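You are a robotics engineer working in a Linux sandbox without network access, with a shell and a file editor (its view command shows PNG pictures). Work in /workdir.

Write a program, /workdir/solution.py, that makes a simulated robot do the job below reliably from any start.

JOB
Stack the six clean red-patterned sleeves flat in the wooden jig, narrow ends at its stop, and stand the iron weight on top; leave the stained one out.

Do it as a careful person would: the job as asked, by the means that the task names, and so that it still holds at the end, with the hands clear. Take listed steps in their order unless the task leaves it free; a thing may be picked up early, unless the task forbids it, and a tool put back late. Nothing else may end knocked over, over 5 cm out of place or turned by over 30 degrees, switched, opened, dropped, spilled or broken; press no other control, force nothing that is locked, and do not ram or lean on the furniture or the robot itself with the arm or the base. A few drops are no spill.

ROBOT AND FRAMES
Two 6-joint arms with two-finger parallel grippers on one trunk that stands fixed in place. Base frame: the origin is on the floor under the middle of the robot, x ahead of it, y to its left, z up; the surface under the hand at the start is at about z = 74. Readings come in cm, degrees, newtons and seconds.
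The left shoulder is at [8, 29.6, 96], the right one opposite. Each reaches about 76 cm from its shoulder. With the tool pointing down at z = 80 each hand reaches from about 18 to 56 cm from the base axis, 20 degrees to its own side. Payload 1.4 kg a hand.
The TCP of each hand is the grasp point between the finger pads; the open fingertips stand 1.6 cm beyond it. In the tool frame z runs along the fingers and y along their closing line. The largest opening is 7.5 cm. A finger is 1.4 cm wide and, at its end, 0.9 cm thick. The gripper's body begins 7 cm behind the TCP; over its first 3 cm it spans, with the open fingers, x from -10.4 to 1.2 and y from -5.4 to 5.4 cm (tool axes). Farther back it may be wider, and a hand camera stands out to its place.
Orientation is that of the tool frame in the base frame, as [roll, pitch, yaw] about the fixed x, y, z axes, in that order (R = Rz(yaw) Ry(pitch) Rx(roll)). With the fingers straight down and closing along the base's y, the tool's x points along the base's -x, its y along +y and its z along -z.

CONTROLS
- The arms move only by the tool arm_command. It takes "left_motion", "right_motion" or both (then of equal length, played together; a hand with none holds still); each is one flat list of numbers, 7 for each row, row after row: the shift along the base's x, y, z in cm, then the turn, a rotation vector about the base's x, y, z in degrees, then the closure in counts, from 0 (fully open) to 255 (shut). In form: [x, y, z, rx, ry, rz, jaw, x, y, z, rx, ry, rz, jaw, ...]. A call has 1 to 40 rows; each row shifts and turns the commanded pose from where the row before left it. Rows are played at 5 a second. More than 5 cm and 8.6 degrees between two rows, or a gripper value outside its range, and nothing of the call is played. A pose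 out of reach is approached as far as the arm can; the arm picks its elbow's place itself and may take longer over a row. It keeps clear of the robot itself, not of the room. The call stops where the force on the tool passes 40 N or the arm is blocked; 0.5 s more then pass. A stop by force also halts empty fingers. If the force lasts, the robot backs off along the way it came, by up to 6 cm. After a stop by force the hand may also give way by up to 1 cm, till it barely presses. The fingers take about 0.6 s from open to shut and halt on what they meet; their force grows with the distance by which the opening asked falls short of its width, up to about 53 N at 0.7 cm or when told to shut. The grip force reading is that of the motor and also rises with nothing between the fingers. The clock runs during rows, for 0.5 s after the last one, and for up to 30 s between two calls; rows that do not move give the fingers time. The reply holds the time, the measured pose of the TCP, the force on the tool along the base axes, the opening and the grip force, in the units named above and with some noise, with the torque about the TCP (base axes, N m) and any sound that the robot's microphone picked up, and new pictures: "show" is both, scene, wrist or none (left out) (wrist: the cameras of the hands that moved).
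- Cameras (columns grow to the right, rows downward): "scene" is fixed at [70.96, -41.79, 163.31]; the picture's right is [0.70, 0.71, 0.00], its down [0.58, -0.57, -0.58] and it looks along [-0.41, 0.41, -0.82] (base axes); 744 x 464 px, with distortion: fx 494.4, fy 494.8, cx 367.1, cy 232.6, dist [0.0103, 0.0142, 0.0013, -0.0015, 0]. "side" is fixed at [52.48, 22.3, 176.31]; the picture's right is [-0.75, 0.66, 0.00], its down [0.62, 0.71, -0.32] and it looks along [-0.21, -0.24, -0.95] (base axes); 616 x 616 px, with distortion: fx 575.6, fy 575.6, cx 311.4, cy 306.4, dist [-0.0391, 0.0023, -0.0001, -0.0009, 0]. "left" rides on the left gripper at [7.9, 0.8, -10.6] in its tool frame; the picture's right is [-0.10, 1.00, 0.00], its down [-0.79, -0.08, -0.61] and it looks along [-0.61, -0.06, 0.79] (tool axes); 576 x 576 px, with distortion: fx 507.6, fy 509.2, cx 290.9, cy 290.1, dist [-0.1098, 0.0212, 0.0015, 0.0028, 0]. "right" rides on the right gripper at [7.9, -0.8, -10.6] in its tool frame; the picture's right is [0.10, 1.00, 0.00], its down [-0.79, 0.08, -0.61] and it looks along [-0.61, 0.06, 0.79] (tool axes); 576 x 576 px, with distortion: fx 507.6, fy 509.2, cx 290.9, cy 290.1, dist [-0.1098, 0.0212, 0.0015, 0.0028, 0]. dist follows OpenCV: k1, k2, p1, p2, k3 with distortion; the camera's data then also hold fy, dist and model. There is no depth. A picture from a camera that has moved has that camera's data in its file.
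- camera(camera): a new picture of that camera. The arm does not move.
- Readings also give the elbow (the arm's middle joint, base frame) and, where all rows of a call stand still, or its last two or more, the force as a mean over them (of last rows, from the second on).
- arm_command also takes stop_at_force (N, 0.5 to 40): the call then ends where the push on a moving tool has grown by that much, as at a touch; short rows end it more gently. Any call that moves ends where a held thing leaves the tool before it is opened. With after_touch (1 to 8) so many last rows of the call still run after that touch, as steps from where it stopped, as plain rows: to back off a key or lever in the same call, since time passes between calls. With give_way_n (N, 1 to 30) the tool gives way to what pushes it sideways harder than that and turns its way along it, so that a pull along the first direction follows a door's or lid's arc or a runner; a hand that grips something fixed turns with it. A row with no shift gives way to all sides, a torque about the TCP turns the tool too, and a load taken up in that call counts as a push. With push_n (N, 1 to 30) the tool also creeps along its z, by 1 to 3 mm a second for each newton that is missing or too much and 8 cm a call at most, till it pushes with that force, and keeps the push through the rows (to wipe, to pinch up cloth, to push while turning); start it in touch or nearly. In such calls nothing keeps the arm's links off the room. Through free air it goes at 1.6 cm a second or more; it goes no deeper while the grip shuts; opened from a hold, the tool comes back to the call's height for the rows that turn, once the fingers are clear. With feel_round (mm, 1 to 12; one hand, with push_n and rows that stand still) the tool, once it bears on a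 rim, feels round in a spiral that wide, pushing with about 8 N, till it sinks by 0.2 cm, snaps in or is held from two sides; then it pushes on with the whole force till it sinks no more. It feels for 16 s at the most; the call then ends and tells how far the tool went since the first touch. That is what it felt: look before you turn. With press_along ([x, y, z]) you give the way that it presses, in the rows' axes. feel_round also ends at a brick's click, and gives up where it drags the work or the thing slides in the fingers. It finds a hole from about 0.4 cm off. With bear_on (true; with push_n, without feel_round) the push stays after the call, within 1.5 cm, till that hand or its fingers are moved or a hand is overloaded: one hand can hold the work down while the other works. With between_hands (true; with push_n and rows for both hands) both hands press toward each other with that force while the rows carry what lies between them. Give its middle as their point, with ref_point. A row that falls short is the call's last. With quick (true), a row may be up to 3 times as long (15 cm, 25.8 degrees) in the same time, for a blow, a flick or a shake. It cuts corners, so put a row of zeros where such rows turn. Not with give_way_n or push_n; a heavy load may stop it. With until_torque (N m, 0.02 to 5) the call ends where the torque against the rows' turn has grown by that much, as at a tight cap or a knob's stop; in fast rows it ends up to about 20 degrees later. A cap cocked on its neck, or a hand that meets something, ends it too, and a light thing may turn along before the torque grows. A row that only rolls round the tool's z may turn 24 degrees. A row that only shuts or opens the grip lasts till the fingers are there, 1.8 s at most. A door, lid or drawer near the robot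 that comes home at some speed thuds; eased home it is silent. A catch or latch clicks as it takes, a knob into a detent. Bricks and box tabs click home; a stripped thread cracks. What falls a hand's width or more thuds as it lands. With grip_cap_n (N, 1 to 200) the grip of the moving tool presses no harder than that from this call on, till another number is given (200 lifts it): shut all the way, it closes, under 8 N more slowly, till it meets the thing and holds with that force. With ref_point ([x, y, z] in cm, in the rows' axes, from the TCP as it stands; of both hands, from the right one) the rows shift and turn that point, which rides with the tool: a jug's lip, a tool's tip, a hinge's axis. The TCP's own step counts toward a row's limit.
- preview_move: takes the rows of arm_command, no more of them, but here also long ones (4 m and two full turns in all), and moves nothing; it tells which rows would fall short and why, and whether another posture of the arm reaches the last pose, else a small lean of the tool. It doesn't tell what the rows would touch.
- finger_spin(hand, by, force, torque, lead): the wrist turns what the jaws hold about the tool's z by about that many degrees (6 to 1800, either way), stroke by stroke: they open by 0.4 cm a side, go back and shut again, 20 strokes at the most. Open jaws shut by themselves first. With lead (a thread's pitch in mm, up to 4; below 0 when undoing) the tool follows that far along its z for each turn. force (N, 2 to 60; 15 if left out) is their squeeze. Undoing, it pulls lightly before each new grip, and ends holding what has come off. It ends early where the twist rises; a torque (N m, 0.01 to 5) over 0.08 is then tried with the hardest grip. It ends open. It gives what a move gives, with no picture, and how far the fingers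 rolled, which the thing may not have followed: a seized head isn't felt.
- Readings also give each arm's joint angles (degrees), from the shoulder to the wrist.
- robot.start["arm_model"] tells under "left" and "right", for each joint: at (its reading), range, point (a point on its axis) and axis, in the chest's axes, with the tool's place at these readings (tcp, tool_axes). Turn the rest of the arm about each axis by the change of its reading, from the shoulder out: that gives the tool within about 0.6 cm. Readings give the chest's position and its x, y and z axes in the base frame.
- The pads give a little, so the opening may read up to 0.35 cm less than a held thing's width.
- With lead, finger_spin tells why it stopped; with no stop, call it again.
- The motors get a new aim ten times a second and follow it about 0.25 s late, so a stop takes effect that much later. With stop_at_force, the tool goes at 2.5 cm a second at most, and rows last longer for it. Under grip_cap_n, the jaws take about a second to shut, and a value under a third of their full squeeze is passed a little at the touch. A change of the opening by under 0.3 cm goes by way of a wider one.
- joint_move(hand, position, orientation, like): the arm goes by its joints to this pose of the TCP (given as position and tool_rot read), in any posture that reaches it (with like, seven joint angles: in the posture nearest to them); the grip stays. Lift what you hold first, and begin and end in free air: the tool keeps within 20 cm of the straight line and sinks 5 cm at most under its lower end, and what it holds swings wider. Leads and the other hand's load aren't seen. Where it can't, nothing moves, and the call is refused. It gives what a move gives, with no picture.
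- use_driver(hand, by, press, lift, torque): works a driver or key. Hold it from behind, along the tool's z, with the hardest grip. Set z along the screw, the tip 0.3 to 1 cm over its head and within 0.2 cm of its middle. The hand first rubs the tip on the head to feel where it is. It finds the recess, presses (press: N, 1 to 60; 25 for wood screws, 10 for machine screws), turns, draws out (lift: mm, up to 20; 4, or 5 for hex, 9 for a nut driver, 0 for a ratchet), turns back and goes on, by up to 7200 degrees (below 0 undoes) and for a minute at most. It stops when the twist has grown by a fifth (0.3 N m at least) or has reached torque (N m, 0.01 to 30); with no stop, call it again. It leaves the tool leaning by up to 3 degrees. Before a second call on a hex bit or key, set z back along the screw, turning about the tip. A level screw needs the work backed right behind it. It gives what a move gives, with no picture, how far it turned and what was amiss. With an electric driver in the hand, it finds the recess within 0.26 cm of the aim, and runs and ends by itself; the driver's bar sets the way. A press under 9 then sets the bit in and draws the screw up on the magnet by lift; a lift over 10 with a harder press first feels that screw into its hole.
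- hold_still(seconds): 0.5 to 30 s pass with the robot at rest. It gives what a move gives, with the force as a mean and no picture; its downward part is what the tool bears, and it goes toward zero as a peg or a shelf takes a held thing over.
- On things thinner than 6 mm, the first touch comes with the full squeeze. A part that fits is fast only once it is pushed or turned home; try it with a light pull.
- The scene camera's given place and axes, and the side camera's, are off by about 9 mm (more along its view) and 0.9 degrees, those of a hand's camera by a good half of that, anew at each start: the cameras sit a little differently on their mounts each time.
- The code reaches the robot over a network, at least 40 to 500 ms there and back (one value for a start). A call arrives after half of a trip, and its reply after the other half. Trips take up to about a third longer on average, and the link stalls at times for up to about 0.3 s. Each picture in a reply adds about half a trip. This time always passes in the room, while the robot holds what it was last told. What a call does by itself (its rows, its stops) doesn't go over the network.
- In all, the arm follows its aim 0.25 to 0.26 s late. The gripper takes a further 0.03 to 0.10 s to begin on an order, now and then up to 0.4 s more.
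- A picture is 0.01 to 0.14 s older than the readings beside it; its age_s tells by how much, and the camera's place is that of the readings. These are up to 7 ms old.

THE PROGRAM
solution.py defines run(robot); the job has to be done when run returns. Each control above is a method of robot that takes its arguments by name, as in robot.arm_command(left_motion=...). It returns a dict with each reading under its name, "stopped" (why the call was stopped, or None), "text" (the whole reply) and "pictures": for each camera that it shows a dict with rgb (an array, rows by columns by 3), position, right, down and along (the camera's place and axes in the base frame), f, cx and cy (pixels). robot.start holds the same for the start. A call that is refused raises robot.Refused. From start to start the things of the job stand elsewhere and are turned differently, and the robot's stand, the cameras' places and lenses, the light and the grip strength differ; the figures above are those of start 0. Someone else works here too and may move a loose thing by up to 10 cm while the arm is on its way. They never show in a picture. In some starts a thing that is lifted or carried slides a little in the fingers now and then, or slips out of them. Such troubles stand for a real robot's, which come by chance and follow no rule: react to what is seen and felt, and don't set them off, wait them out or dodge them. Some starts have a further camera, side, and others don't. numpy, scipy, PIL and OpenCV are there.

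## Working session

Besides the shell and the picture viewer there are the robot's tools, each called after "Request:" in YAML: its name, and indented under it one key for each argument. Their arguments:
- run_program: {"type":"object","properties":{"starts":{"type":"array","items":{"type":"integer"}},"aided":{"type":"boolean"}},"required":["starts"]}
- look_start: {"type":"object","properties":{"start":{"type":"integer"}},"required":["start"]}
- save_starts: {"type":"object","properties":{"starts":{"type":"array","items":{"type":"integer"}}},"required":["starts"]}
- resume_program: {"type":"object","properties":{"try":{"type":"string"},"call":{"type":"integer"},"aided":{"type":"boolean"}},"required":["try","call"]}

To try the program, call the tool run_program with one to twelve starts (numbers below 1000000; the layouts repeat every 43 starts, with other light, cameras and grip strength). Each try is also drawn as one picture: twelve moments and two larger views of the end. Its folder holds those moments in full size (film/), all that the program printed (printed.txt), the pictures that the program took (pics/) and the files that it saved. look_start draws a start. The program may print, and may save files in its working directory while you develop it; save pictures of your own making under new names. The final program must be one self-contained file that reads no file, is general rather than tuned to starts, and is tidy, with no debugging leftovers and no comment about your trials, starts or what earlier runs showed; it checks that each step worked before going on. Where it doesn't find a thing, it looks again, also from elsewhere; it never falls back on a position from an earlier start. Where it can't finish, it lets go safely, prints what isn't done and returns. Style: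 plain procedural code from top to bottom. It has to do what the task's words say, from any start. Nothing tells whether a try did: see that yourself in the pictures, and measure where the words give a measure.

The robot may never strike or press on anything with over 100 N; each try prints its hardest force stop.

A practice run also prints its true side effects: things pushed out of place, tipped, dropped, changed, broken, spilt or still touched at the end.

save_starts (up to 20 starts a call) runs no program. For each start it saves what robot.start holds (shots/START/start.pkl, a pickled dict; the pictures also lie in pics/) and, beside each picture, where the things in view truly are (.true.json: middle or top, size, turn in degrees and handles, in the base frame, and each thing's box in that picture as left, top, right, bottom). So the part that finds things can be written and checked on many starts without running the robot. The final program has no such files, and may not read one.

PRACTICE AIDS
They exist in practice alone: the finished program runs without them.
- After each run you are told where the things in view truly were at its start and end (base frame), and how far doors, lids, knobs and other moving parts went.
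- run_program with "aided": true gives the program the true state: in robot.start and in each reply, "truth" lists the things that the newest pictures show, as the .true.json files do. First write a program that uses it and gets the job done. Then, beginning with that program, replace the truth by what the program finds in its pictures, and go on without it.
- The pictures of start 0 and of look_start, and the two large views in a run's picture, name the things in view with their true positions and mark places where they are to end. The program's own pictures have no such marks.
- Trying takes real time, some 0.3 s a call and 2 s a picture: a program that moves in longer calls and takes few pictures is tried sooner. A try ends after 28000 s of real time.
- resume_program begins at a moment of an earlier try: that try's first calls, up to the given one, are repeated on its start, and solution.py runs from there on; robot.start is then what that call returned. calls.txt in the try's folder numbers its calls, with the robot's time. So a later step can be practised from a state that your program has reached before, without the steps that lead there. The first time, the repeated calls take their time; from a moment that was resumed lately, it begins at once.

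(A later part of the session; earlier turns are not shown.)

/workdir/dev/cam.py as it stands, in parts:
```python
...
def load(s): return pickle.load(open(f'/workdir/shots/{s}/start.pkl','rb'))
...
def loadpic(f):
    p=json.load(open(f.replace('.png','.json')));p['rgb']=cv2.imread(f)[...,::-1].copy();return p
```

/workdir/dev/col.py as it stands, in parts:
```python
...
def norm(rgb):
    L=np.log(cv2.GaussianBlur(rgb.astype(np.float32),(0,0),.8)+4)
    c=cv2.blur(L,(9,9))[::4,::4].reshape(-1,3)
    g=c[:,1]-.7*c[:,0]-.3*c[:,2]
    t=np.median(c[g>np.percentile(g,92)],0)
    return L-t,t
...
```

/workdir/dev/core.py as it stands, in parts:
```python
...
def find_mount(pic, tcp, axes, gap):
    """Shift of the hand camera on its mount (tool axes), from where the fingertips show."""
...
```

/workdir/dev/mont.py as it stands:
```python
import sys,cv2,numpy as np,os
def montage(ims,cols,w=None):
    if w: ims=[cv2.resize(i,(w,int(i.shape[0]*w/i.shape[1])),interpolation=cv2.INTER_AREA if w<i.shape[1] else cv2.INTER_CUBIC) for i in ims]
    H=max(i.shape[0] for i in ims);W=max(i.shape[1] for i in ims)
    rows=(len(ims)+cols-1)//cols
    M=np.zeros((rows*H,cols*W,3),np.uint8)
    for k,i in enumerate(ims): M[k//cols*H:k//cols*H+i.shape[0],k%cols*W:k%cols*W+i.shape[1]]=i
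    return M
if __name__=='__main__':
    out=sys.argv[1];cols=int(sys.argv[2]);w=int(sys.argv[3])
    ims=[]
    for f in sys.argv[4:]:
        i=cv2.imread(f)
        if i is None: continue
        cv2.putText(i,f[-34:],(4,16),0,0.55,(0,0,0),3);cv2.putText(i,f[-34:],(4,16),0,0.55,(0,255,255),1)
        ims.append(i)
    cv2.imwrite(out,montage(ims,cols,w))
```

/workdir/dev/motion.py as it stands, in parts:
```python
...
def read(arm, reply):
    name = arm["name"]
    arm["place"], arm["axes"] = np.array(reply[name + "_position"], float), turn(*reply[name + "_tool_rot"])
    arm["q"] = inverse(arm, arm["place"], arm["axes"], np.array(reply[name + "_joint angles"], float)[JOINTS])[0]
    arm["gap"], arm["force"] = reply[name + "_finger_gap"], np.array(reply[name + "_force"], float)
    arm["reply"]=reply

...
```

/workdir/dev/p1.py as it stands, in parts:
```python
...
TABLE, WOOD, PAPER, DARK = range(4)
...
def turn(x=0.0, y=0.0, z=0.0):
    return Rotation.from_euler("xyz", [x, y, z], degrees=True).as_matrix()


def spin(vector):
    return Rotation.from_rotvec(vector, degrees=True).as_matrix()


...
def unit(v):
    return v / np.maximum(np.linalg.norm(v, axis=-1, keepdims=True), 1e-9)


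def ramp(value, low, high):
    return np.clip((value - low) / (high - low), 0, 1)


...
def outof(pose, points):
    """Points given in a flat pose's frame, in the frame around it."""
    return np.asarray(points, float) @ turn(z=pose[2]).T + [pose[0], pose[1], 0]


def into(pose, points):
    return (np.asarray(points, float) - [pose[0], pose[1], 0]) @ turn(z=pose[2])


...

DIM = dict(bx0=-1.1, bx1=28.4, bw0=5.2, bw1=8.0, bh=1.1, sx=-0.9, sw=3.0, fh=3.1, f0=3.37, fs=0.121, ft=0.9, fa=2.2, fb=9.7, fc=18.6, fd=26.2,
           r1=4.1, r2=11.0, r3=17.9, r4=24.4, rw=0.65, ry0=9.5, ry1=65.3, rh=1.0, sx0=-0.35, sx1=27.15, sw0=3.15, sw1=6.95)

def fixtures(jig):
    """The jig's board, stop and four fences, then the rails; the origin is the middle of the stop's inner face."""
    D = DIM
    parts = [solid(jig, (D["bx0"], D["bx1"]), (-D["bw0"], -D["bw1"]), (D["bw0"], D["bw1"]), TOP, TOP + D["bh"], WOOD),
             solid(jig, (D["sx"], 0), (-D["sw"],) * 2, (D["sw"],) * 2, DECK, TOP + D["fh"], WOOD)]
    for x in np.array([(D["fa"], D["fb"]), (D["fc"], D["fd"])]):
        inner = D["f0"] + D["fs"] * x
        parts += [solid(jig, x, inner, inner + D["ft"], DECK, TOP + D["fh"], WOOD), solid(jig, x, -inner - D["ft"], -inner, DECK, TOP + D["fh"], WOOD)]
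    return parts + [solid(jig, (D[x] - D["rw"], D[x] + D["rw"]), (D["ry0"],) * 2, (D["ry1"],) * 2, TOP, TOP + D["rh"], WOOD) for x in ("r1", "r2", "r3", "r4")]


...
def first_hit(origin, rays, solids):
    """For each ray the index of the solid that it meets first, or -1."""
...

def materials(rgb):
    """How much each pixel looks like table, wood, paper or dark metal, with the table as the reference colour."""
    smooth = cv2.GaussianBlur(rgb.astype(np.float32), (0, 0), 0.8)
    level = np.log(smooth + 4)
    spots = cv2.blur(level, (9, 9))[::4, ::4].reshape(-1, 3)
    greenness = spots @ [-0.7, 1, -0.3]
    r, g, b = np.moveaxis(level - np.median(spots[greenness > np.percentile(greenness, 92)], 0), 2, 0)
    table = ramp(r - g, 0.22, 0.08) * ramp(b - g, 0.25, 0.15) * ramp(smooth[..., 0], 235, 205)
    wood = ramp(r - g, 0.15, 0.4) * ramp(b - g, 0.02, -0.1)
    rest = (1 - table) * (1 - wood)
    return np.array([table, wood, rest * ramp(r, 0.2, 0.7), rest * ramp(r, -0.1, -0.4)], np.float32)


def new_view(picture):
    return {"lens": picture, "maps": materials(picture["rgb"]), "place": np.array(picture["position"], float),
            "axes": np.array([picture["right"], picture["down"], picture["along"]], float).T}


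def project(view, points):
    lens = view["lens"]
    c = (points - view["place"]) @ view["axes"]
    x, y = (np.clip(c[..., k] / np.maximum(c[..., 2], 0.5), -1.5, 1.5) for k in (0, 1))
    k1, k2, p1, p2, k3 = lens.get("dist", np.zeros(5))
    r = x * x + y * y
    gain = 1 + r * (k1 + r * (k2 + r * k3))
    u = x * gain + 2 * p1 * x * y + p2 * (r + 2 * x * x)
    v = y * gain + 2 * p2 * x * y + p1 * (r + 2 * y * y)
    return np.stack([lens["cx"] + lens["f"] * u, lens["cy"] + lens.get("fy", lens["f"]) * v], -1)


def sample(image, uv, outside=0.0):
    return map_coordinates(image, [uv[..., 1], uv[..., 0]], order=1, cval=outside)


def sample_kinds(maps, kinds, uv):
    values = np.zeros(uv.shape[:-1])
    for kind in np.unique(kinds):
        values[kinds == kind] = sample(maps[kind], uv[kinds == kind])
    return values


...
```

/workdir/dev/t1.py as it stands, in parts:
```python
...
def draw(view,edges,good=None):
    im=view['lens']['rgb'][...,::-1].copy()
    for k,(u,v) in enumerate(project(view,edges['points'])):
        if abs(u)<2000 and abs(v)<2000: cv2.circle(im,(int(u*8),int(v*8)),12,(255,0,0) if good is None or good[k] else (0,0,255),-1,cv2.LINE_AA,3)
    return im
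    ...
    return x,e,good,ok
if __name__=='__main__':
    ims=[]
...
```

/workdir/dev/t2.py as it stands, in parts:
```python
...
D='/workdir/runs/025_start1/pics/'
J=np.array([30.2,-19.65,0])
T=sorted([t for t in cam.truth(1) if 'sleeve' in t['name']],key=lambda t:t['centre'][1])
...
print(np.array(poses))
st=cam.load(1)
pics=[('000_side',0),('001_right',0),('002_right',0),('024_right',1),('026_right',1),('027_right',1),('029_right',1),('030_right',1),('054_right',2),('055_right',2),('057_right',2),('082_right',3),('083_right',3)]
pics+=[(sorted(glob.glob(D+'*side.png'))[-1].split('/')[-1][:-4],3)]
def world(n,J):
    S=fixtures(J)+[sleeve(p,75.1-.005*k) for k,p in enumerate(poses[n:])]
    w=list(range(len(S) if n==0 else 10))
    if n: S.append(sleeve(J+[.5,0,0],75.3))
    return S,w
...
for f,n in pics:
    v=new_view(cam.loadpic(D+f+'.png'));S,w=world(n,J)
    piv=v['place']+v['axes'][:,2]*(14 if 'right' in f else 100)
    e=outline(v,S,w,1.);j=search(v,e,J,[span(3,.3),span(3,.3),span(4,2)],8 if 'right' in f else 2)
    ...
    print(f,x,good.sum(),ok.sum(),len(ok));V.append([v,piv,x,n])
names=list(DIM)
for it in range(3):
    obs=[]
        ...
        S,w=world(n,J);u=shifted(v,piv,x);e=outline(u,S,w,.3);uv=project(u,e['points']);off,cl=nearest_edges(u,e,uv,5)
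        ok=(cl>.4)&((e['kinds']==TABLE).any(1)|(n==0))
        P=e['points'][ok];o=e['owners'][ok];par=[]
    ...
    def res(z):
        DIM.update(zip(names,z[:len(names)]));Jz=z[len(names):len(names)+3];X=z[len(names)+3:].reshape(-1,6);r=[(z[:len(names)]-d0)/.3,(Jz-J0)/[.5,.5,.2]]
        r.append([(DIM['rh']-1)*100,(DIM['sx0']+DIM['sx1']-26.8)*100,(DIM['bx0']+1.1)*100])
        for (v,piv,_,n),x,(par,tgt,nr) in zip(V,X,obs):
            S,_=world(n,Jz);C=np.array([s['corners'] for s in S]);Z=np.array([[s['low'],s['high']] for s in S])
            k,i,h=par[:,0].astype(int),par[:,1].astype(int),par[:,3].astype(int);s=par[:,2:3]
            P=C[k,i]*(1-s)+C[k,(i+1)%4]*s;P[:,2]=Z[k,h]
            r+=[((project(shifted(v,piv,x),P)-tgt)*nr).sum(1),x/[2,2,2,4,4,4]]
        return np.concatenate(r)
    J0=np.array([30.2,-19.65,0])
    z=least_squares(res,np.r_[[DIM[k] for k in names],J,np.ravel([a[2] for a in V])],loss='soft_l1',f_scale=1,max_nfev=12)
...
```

View /workdir/dev/a.png

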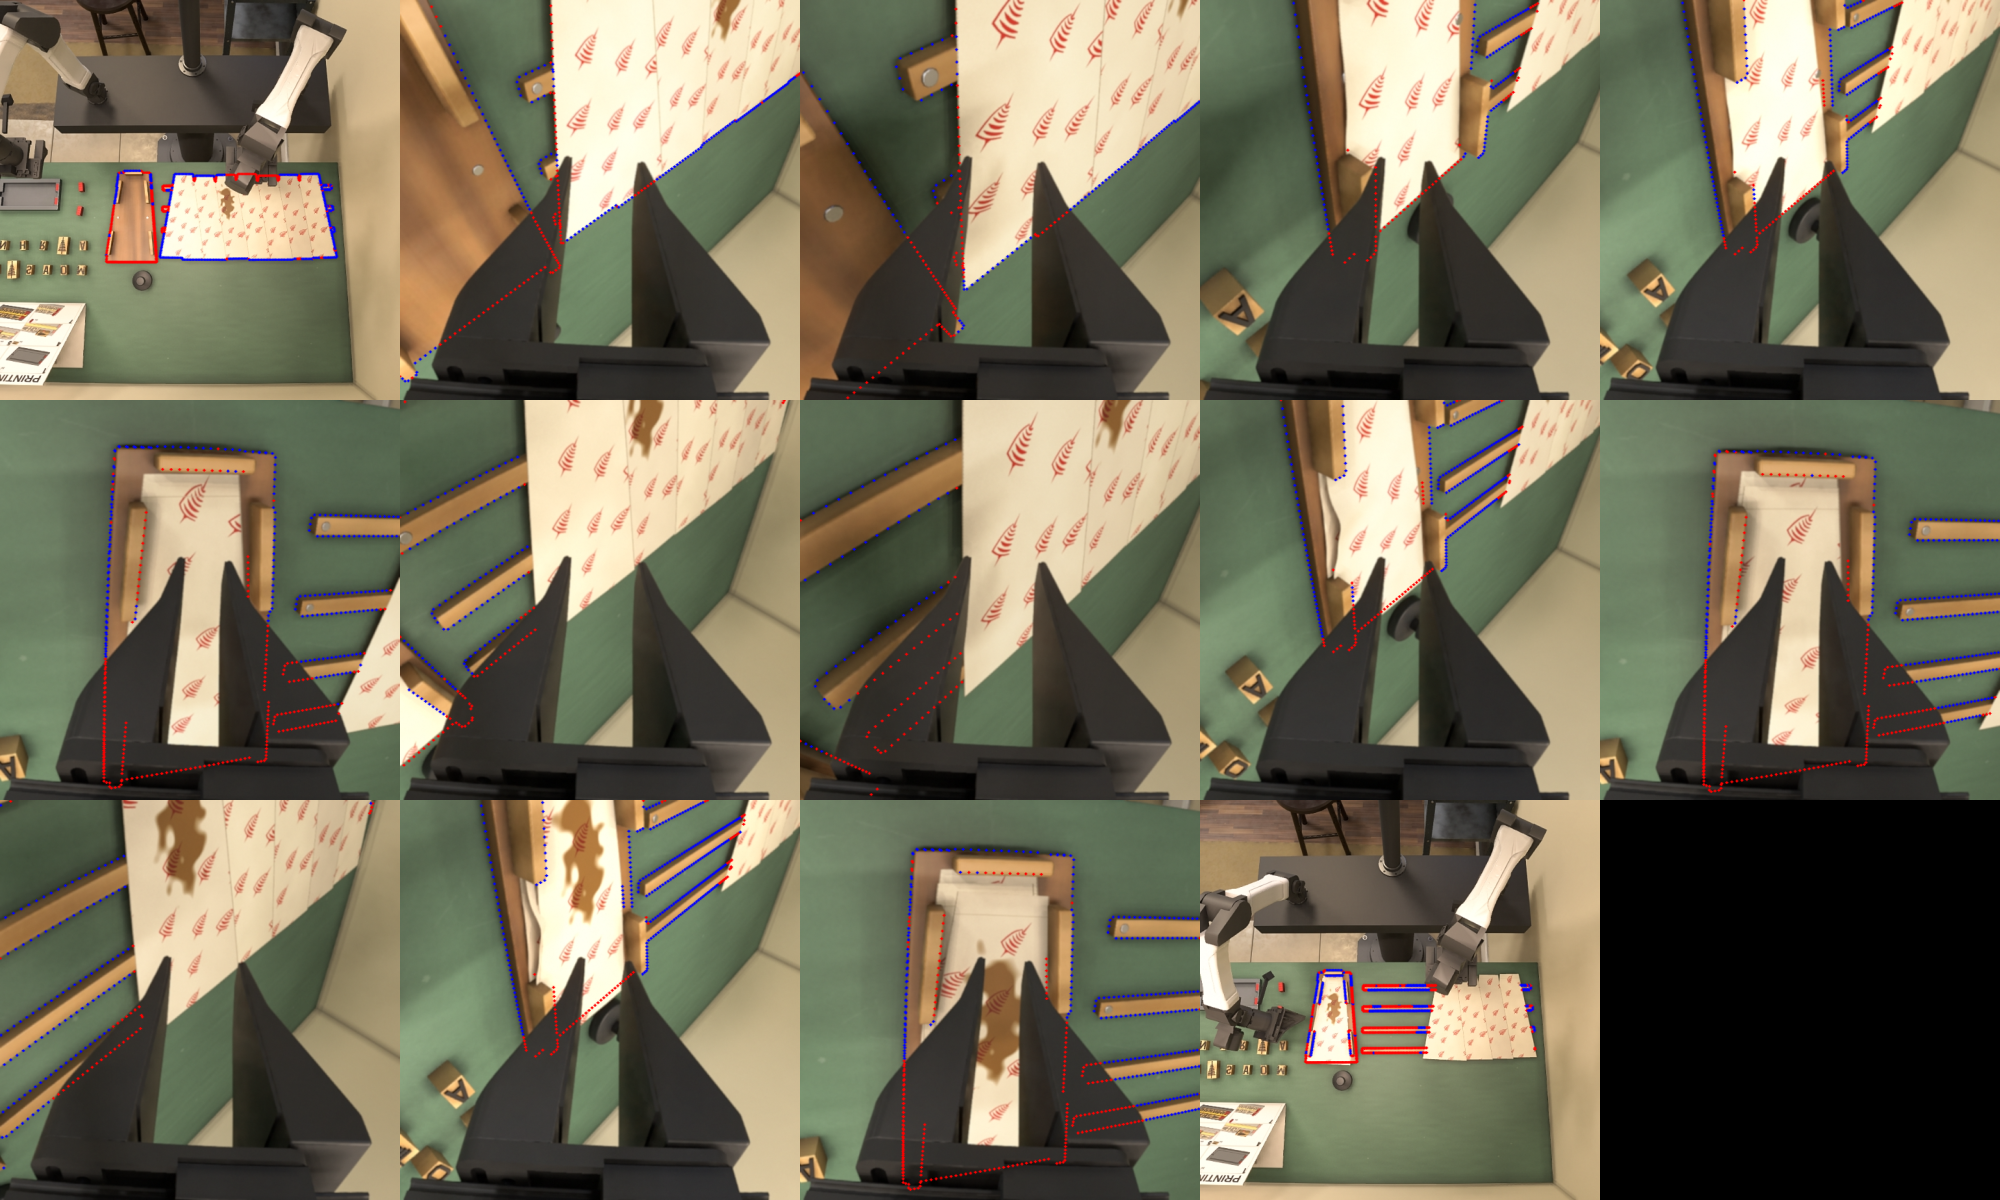

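```bash
cd /workdir/dev; python3 - <<'E'
import re
s=open('p1.py').read()
a=s.index('def materials');s=s[:a]+'''def materials(rgb):
    """How much each pixel looks like table, wood, paper or dark metal, with the table as the reference colour."""
    smooth = cv2.GaussianBlur(rgb.astype(np.float32), (0, 0), 0.8)
    level = np.log(smooth + 4)
    spots = cv2.blur(level, (9, 9))[::4, ::4].reshape(-1, 3)
    greenness = spots @ [-0.7, 1, -0.3]
    r, g, b = np.moveaxis(level - np.median(spots[greenness > np.percentile(greenness, 92)], 0), 2, 0)
    table = ramp(r - g, 0.26, 0.1) * ramp(b - g, 0.25, 0.15) * ramp(smooth[..., 0], 235, 205)
    wood = ramp(r - g, 0.15, 0.4) * ramp(b - g, 0.02, -0.1)
    rest = (1 - table) * (1 - wood)
    return np.array([table, wood, rest * ramp(r, 0.2, 0.7), rest * ramp(r, -0.1, -0.4)], np.float32)


def project(view, points):
    lens = view["lens"]
    c = (points - view["place"]) @ view["axes"]
    x, y = (np.clip(c[..., k] / np.maximum(c[..., 2], 0.5), -1.5, 1.5) for k in (0, 1))
    k1, k2, p1, p2, k3 = lens.get("dist", np.zeros(5))
    r = x * x + y * y
    gain = 1 + r * (k1 + r * (k2 + r * k3))
    u = x * gain + 2 * p1 * x * y + p2 * (r + 2 * x * x)
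    v = y * gain + 2 * p2 * x * y + p1 * (r + 2 * y * y)
    return np.stack([lens["cx"] + lens["f"] * u, lens["cy"] + lens.get("fy", lens["f"]) * v], -1)


def new_view(picture):
    """A picture with its camera's pose, its materials, and the two maps that step up at wood and at paper."""
    maps = materials(picture["rgb"])
    return {"lens": picture, "maps": maps, "steps": {WOOD: (1 + maps[WOOD] - maps[TABLE]) / 2, PAPER: maps[PAPER]},
            "free": np.pad(np.ones(np.array(maps[0].shape) - 8, np.uint8), 4), "place": np.array(picture["position"], float),
            "axes": np.array([picture["right"], picture["down"], picture["along"]], float).T}


def mask_fingers(view, tcp, axes, gap):
    for side in (-1, 1):
        corners = [(x, side * (gap / 2 + y), z) for x, z, thick in ((0.8, 1.8, 0.5), (-0.8, 1.8, 0.5), (1.0, -1, 1.1), (1.3, -5, 2.6), (-9, -5, 2.6))
                   for y in (-0.15, thick)]
        hull = cv2.convexHull(project(view, np.array(corners) @ axes.T + tcp).astype(np.int32))
        cv2.fillConvexPoly(view["free"], hull, 0)
    view["free"][int(project(view, axes @ [-9, 0, -5] + tcp)[1]):] = 0


def sample(image, uv):
    return map_coordinates(image, [uv[..., 1], uv[..., 0]], order=1, mode="nearest", output=float)


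def shows(view, points):
    return sample(view["free"], project(view, points)) > 0.9


def sample_steps(steps, kinds, uv):
    values = np.zeros(uv.shape[:-1])
    for kind, image in steps.items():
        values[kinds == kind] = sample(image, uv[kinds == kind])
    return values


def outline(view, solids, wanted, spacing=0.5):
    """Points on the wanted solids' edges where two materials should meet, with normals toward the paper or the wood."""
    points, tangents, owners = [], [], []
    for k in wanted:
        part = solids[k]
        for a, b in zip(part["corners"], np.roll(part["corners"], -1, 0)):
            count = int(np.linalg.norm(b - a) / spacing) + 1
            for z in [part["high"]] + [part["low"]] * (part["kind"] == WOOD):
                points += list(a + np.outer((np.arange(count) + 0.5) / count, b - a) + [0, 0, z])
                tangents += [b - a] * count
                owners += [k] * count
    points, owners = np.array(points), np.array(owners)
    rays = unit(points - view["place"])
    across = unit(np.cross(rays, tangents))
    hits = np.array([first_hit(view["place"], rays + side * 0.002 * across, solids) for side in (-1, 1)])
    before, after = np.array([part["kind"] for part in solids] + [TABLE])[hits]
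    keep = (before != after) & (hits == owners).any(0) & (rays @ view["axes"][:, 2] > 0.55)
    normals = unit(project(view, points + 0.02 * across) - project(view, points)) * np.sign(after - before)[:, None]
    return {"points": points[keep], "normals": normals[keep], "kinds": np.maximum(before, after)[keep], "owners": owners[keep]}


def search(view, edges, pose, grids, gap):
    """The flat pose on a grid around this one at which the edges agree best with the view."""
    steps = {kind: cv2.GaussianBlur(image, (0, 0), gap / 2) for kind, image in view["steps"].items()}
    local, offset, best = into(pose, edges["points"]), gap * edges["normals"][:, None], (-np.inf, pose)
    for dy, dyaw in itertools.product(*grids[1:]):
        tries = pose + np.array([(dx, dy, dyaw) for dx in grids[0]])
        uv = project(view, outof((0, tries[0, 1], tries[0, 2]), local)[:, None] + tries * [1, 0, 0])
        rise = sample_steps(steps, edges["kinds"], uv + offset) - sample_steps(steps, edges["kinds"], uv - offset)
        score = (rise * np.abs(rise) * sample(view["free"], uv)).sum(0)
        if score.max() > best[0]:
            best = score.max(), tries[score.argmax()]
    return best[1]


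def nearest_edges(view, edges, uv, reach):
    """How far along its normal each edge shows in the view, and how clearly."""
    blur = 1.5 + reach / 10
    margin = int(3 * blur)
    offsets = np.arange(-reach - margin, reach + margin + 1)
    line = uv[:, None] + offsets[:, None] * edges["normals"][:, None]
    rise = 2.5 * blur * gaussian_filter1d(sample_steps(view["steps"], edges["kinds"], line), blur, order=1) * sample(view["free"], line)
    offsets, rise = offsets[margin:-margin], rise[:, margin:-margin]
    k = np.clip((rise * (1 - 0.3 * (offsets / reach) ** 2)).argmax(1), 1, len(offsets) - 2)
    a, b, c = (rise[np.arange(len(k)), k + j] for j in (-1, 0, 1))
    return offsets[k] + 0.5 * np.clip((a - c) / np.minimum(a - 2 * b + c, -1e-6), -1, 1), b


def shifted(view, pivot, change):
    rotation = spin(change[3:6])
    return dict(view, place=rotation @ (view["place"] - pivot) + pivot + change[:3], axes=rotation @ view["axes"])
'''
open('p1.py','w').write(s)
s=open('t1.py').read()
s=s.replace("    for k,(u,v) in enumerate(project(view,edges['points'])):\n        if abs(u)<2000 and abs(v)<2000:","    im[view['free']==0]//=2;vis=shows(view,edges['points'])\n    for k,(u,v) in enumerate(project(view,edges['points'])):\n        if vis[k]:").replace('cl>.3','cl>.4')
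s=s.replace("if __name__","""MT=np.array([7.9,-.8,-10.6])
def wrist(f,gap,mount,hand='right'):
    v=new_view(cam.loadpic(f));st=cam.load(1);p=st['pictures'][hand];A=turn(*st[hand+'_tool_rot'])
    ca=A.T@np.array([p['right'],p['down'],p['along']]).T;cp=A.T@(np.array(p['position'])-st[hand+'_position'])
    ax=v['axes']@ca.T;tcp=v['place']-ax@cp;v['place']=v['place']+ax@mount
    mask_fingers(v,tcp,ax,gap);return v,tcp,ax
if __name__""")
open('t1.py','w').write(s)
s=open('t2.py').read()
s=s.replace("st=cam.load(1)","st=cam.load(1);mount=find_mount(st['pictures']['right'],np.array(st['right_position']),turn(*st['right_tool_rot']),st['right_finger_gap'])[0];print(mount)")
s=s.replace("""    piv=v['place']+v['axes'][:,2]*(14 if 'right' in f else 100)""","""    piv=v['place']+v['axes'][:,2]*100
    if 'right' in f: v,piv,_=wrist(D+f+'.png',2.6 if f[:3] in('001','002','029','030','057') else 2,mount)""")
s=s.replace("((e['kinds']==TABLE).any(1)|(n==0))","((e['kinds']==WOOD)|(n==0))").replace("(cl>.4)","(cl>.5)")
s=s.replace("    v=new_view(cam.loadpic(D+f+'.png'));S,w=world(n,J)","""    v=new_view(cam.loadpic(D+f+'.png' if f[0]!='s' else glob.glob(f'/workdir/shots/{f[1:]}/pics/*side.png')[0]));S,w=world(n,J)""")
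s=s.replace("def world","pics+=[('s%d'%k,0) for k in(7,11,26,27)]\ndef world")
open('t2.py','w').write(s)
E
time python3 t2.py
```

```text
[[29.7  -3.   -0.64]
 [30.3   4.   -0.21]
 [30.   11.    0.64]
 [29.7  18.   -0.43]
 [30.3  25.    0.21]
 [30.   32.   -0.64]
 [29.7  39.    0.64]]
[-0.13 -0.18 -0.05]
000_side [0.49 0.08 0.47 0.34 0.45 0.47] 628 666 743
001_right [ 0.99 -0.24  0.3  -1.05 -0.54  0.29] 140 153 569
002_right [ 0.78 -0.05  0.11 -1.14 -0.61 -0.09] 86 93 371
024_right [ 0.41  0.13 -0.4  -2.55 -2.03  0.29] 100 119 352
026_right [ 0.7  -0.02 -0.84 -1.75 -2.03  1.05] 151 181 430
027_right [ 0.97 -0.36 -1.02  0.26 -2.1   0.48] 159 186 468
029_right [ 0.98  0.27 -0.9  -1.14 -3.86 -0.59] 107 107 322
030_right [ 1.01  0.15 -0.51 -1.02 -3.05 -0.64] 46 48 233
054_right [ 0.86 -0.07 -0.96 -1.34 -1.62  1.24] 215 235 549
055_right [ 0.89 -0.1  -0.91 -0.8  -2.6   0.31] 235 255 607
057_right [ 0.96  0.23 -0.75 -0.82 -3.46 -0.76] 101 102 371
082_right [ 0.84 -0.07 -0.95 -1.4  -1.67  1.31] 269 286 663
083_right [ 0.89 -0.05 -0.86 -1.01 -2.59  0.32] 249 270 721
081_side [ 0.61 -0.36 -0.92  1.28  2.05 -0.29] 928 979 1049
s7 [1.   0.32 0.37 1.44 0.61 0.05] 623 654 727
s11 [ 0.31 -0.1   0.67  0.43  0.15 -0.27] 549 575 649
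s26 [ 0.95 -0.13 -0.23  0.48  0.67  0.48] 625 678 728
s27 [ 1.14 -0.69  0.85  0.9   0.3  -0.62] 631 677 754
rms 0.2522207229292608
{'bx0': -1.1, 'bx1': 28.29, 'bw0': 5.27, 'bw1': 8.04, 'bh': 0.95, 'sx': -0.88, 'sw': 3.05, 'fh': 3.13, 'f0': 3.47, 'fs': 0.12, 'ft': 0.89, 'fa': 2.19, 'fb': 9.75, 'fc': 18.59, 'fd': 26.36, 'r1': 3.99, 'r2': 10.99, 'r3': 17.97, 'r4': 24.44, 'rw': 0.78, 'ry0': 9.48, 'ry1': 65.64, 'rh': 0.76, 'sx0': -0.26, 'sx1': 27.06, 'sw0': 3.01, 'sw1': 6.93} [ 29.88 -19.43   0.08]
rms 0.25567191468876727
{'bx0': -1.1, 'bx1': 28.26, 'bw0': 5.3, 'bw1': 8.05, 'bh': 0.91, 'sx': -0.91, 'sw': 3.02, 'fh': 3.03, 'f0': 3.48, 'fs': 0.12, 'ft': 0.94, 'fa': 1.99, 'fb': 9.83, 'fc': 18.53, 'fd': 26.41, 'r1': 4.0, 'r2': 11.01, 'r3': 17.98, 'r4': 24.41, 'rw': 0.81, 'ry0': 9.51, 'ry1': 65.66, 'rh': 0.71, 'sx0': -0.23, 'sx1': 27.03, 'sw0': 3.0, 'sw1': 6.92} [ 29.87 -19.41   0.09]
rms 0.2590153238889154
{'bx0': -1.1, 'bx1': 28.27, 'bw0': 5.31, 'bw1': 8.07, 'bh': 0.88, 'sx': -0.92, 'sw': 3.04, 'fh': 3.02, 'f0': 3.47, 'fs': 0.12, 'ft': 0.97, 'fa': 2.05, 'fb': 9.84, 'fc': 18.49, 'fd': 26.42, 'r1': 4.0, 'r2': 11.01, 'r3': 17.98, 'r4': 24.41, 'rw': 0.81, 'ry0': 9.5, 'ry1': 65.68, 'rh': 0.7, 'sx0': -0.23, 'sx1': 27.03, 'sw0': 3.0, 'sw1': 6.93} [ 29.87 -19.42   0.09]
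000_side [ 0.11  0.32 -0.06  0.14 -0.44  0.18] 710 714 804
001_right [ 0.39  0.12  0.02 -1.08 -1.63 -0.08] 158 160 601
002_right [ 0.3   0.29 -0.09 -1.38 -2.08 -0.52] 92 96 372
024_right [ 0.44  0.43 -0.96 -1.34 -1.57  0.97] 99 107 330
026_right [ 0.72  0.12 -1.27 -0.76 -1.38  1.53] 147 162 402
027_right [ 0.7   0.01 -0.56 -0.9  -1.85  1.02] 201 206 461
029_right [ 0.61  0.75  0.06 -1.61 -0.9  -0.78] 97 103 297
030_right [ 0.36  0.42 -0.05 -0.68 -0.67 -0.29] 49 50 218
054_right [ 0.81  0.08 -1.16 -0.97 -1.27  1.73] 208 219 523
055_right [ 0.7   0.01 -0.56 -0.79 -1.89  1.02] 249 252 586
057_right [ 0.51  0.63  0.06 -0.94 -1.19 -0.61] 105 105 364
082_right [ 0.72  0.08 -1.04 -1.2  -1.23  1.65] 264 277 635
083_right [ 0.71  0.02 -0.57 -0.83 -1.86  1.03] 256 258 694
081_side [ 0.11  0.09 -0.37  1.11  0.04 -0.09] 1067 1101 1172
s7 [ 0.62  0.61 -0.15  1.08 -0.56 -0.23] 723 727 822
s11 [-0.04  0.1   0.13  0.07 -0.1  -0.48] 617 630 714
s26 [ 0.58  0.09 -0.77  0.25 -0.32  0.17] 718 732 796
s27 [ 0.76 -0.5   0.2   0.83 -0.63 -0.93] 706 708 801
real	1m16.646s
user	1m19.834s
sys	0m2.157s
```

View /workdir/dev/a.png

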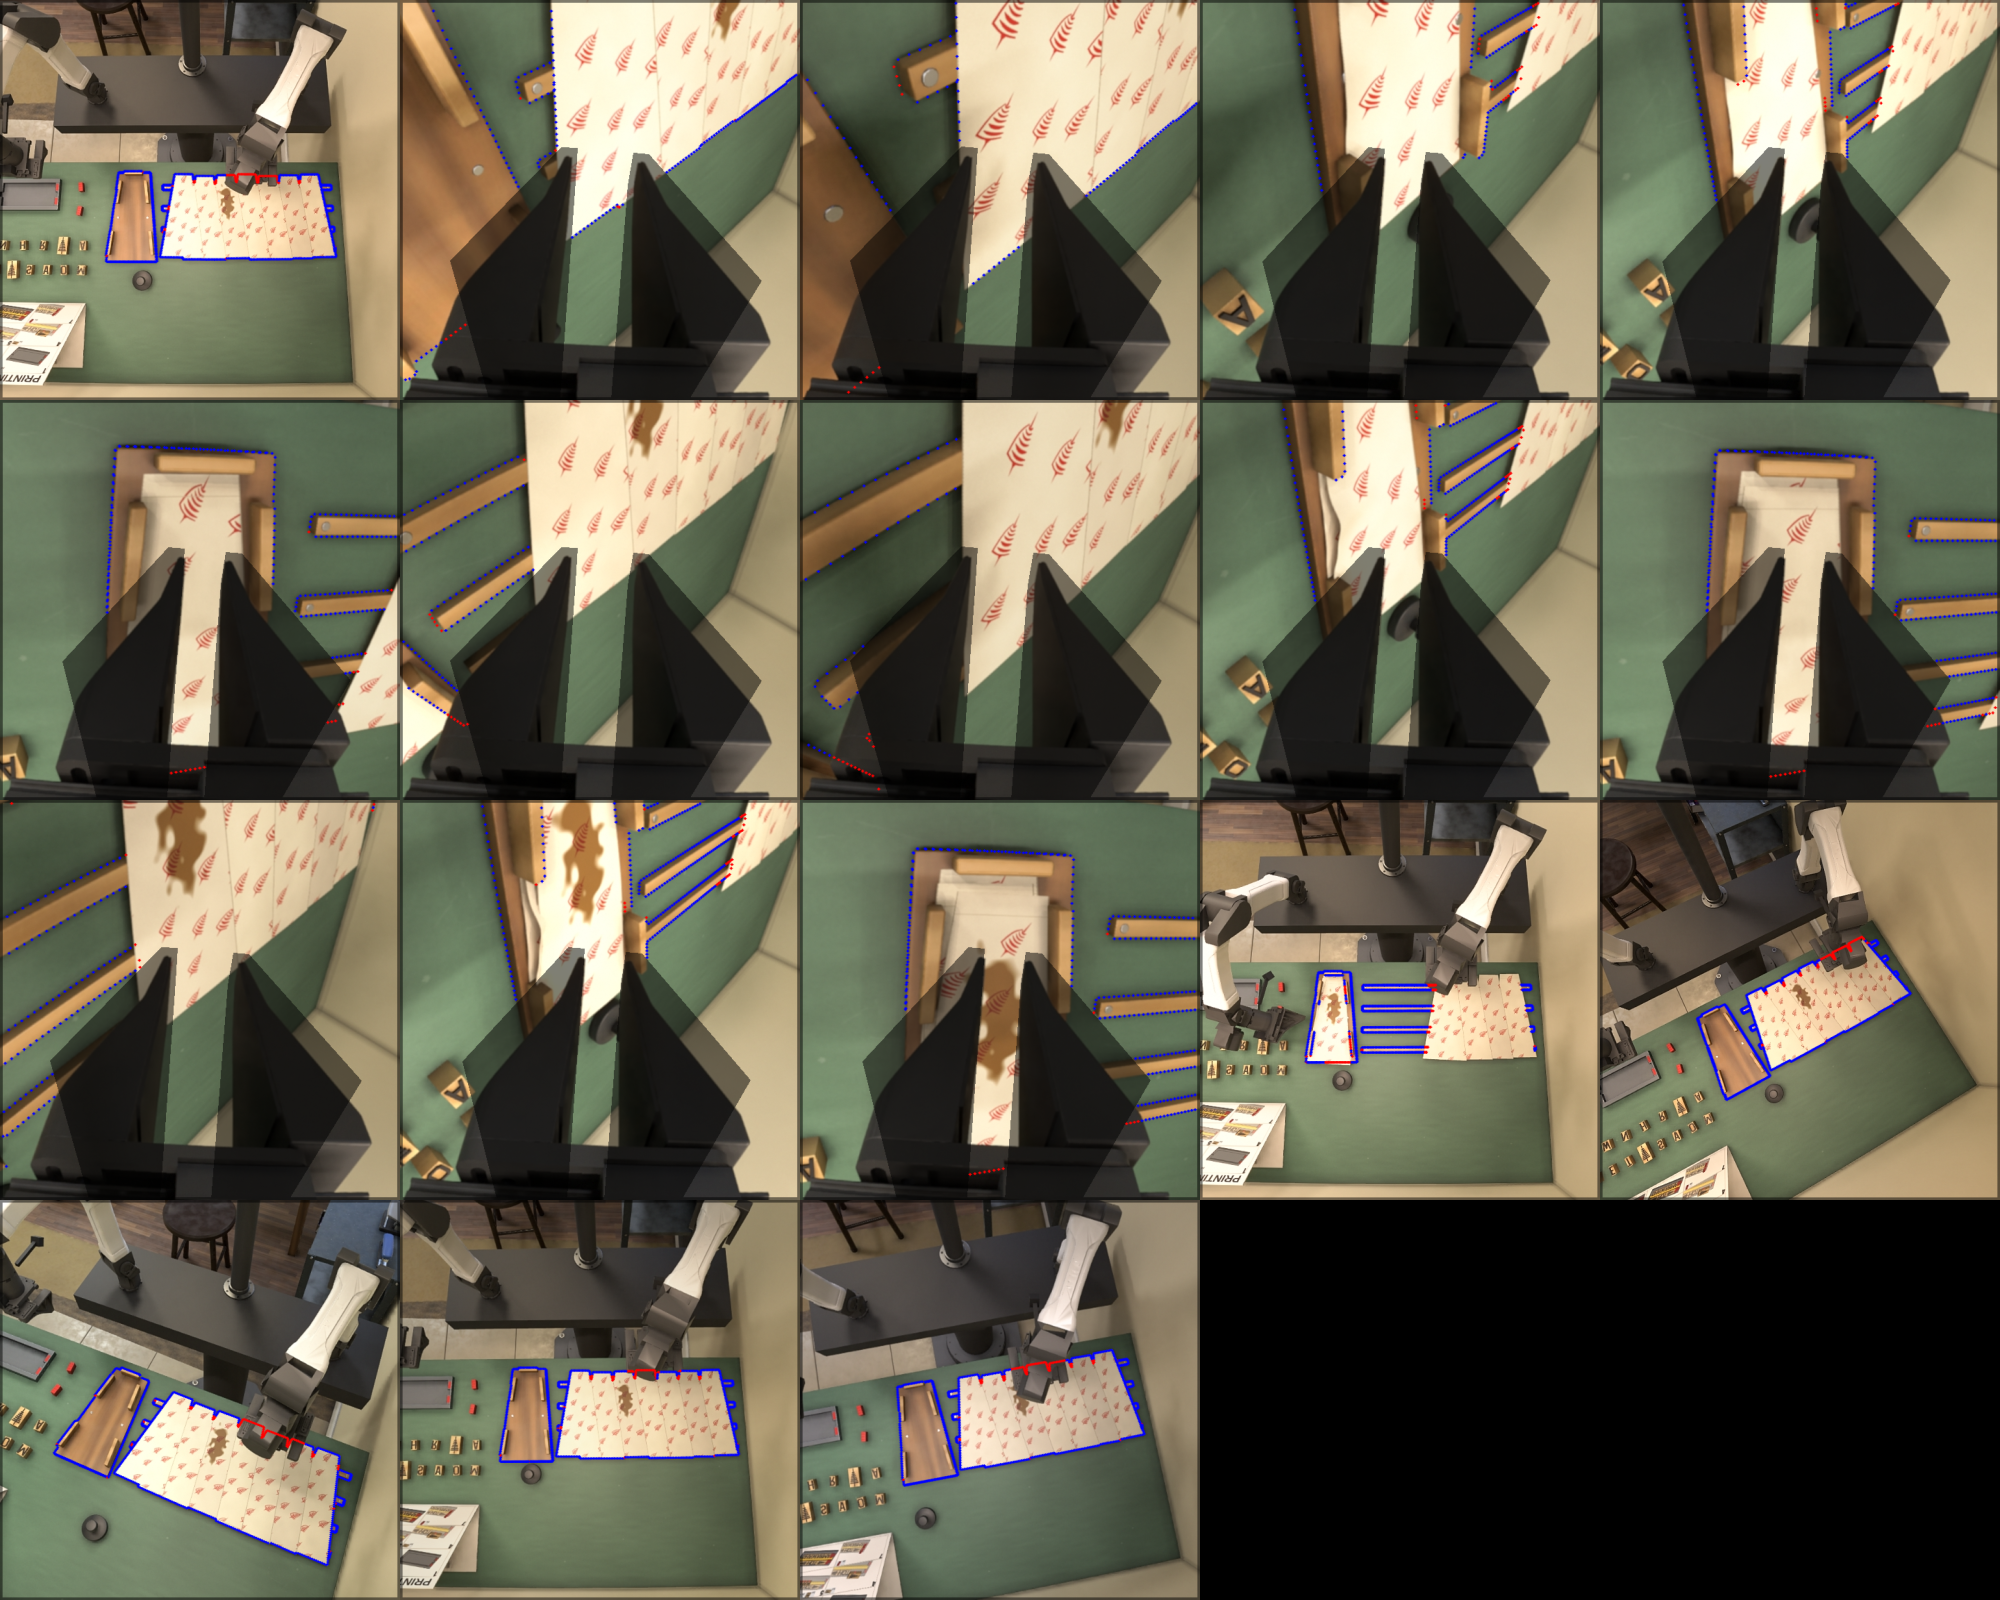

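```bash
cd /workdir/dev; python3 - <<'E'
s=open('p1.py').read()
import re
a=s.index('DIM = dict(');b=s.index('def fixtures')
s=s[:a]+'''DIM = dict(bx0=-1.05, bx1=28.2, bw0=5.2, bw1=8.0, bh=1.0, sx=-0.9, sw=3.0, fh=3.0, f0=3.45, fs=0.12, ft=0.9, fa=2.2, fb=9.7, fc=18.6, fd=26.2,
           r1=4.0, r2=11.0, r3=18.0, r4=24.4, rw=0.7, ry0=9.55, ry1=65.6, rh=0.9, sx0=-0.25, sx1=27.05, sw0=3.05, sw1=6.95)


'''+s[b:]
a=s.index('def mask_fingers');b=s.index('def sample(')
s=s[:a]+'''def mask_fingers(view, tcp, axes, gap):
    sections = [(0.8, 1.8, 0.5), (-0.8, 1.8, 0.5), (1.0, -1, 1.0), (1.3, -3.4, 1.7), (1.3, -5, 2.6), (-9, -6, 2.6)]
    for side in (-1, 1):
        corners = np.array([(x, side * (gap / 2 + y), z) for x, z, thick in sections for y in (-0.12, thick)])
        for part in (corners[:6], corners[2:8], corners[6:]):
            cv2.fillConvexPoly(view["free"], cv2.convexHull(project(view, part @ axes.T + tcp).astype(np.int32)), 0)
    view["free"][int(project(view, axes @ [1.3, 0, -5.2] + tcp)[1]):] = 0


'''+s[b:]
open('p1.py','w').write(s)
s=open('t2.py').read()
s=s.replace("def world","pics=[p for p in pics if 'right' in p[0]]\ndef world").replace("J=np.array([30.2,-19.65,0])","J=np.array([29.87,-19.45,0])").replace("J0=np.array([30.2,-19.65,0])","J0=np.array([29.87,-19.45,0])")
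s=s.replace("r.append([(DIM['rh']-1)*100,(DIM['sx0']+DIM['sx1']-26.8)*100,(DIM['bx0']+1.1)*100])","pass").replace("DIM.update(zip(names,z[:len(names)]))","DIM.update(zip(names,z[:len(names)]))").replace("names=list(DIM)","names=[k for k in DIM if k not in('r1','r2','r3','r4','ry1','bx1','fs','sx0')]")
s=s.replace("for it in range(3)","for it in range(2)")
open('t2.py','w').write(s)
E
time python3 t2.py | tail -18
```

```text
082_right [ 0.4   0.23 -0.88 -1.81 -1.72  0.86] 254 279 664
083_right [ 0.6  -0.01 -0.97 -0.27 -2.7   0.83] 227 228 701
rms 0.15811422528970545
{'bx0': -1.09, 'bx1': 28.2, 'bw0': 5.26, 'bw1': 8.03, 'bh': 1.08, 'sx': -0.9, 'sw': 3.0, 'fh': 3.18, 'f0': 3.46, 'fs': 0.12, 'ft': 0.93, 'fa': 2.16, 'fb': 9.82, 'fc': 18.63, 'fd': 26.18, 'r1': 4.0, 'r2': 11.0, 'r3': 18.0, 'r4': 24.4, 'rw': 0.73, 'ry0': 9.58, 'ry1': 65.6, 'rh': 0.91, 'sx0': -0.25, 'sx1': 26.88, 'sw0': 3.24, 'sw1': 6.97} [ 29.83 -19.55   0.18]
rms 0.17797667556651184
{'bx0': -1.11, 'bx1': 28.2, 'bw0': 5.28, 'bw1': 8.05, 'bh': 1.05, 'sx': -0.9, 'sw': 3.0, 'fh': 3.16, 'f0': 3.51, 'fs': 0.12, 'ft': 0.92, 'fa': 2.14, 'fb': 9.83, 'fc': 18.66, 'fd': 26.24, 'r1': 4.0, 'r2': 11.0, 'r3': 18.0, 'r4': 24.4, 'rw': 0.73, 'ry0': 9.58, 'ry1': 65.6, 'rh': 0.9, 'sx0': -0.25, 'sx1': 26.85, 'sw0': 3.29, 'sw1': 6.96} [ 29.79 -19.56   0.13]
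001_right [ 0.38  0.11 -0.23 -1.25 -2.19 -0.03] 149 152 547
002_right [ 0.34  0.19 -0.22 -1.33 -2.16 -0.4 ] 99 104 362
024_right [ 0.35  0.12 -0.55 -1.77 -1.23  1.12] 121 131 340
026_right [ 0.57 -0.17 -0.81 -1.2  -1.26  1.7 ] 168 187 420
027_right [ 0.55 -0.07 -0.48 -1.07 -2.14  0.97] 205 207 478
029_right [ 0.42  0.33 -0.03 -0.8  -1.8  -0.28] 85 87 322
030_right [ 0.29  1.65 -0.07  0.42 -1.85  0.57] 33 33 216
054_right [ 0.75 -0.21 -0.94 -0.76 -0.87  1.9 ] 220 237 541
055_right [ 0.55 -0.08 -0.5  -0.92 -2.2   0.98] 225 227 599
057_right [ 0.38  0.59 -0.04 -0.81 -1.91 -0.48] 85 86 370
082_right [ 0.69 -0.22 -0.87 -0.93 -0.92  1.91] 280 293 655
083_right [ 0.56 -0.06 -0.5  -0.96 -2.17  0.99] 231 235 711
real	0m28.396s
user	0m29.897s
sys	0m0.492s
```

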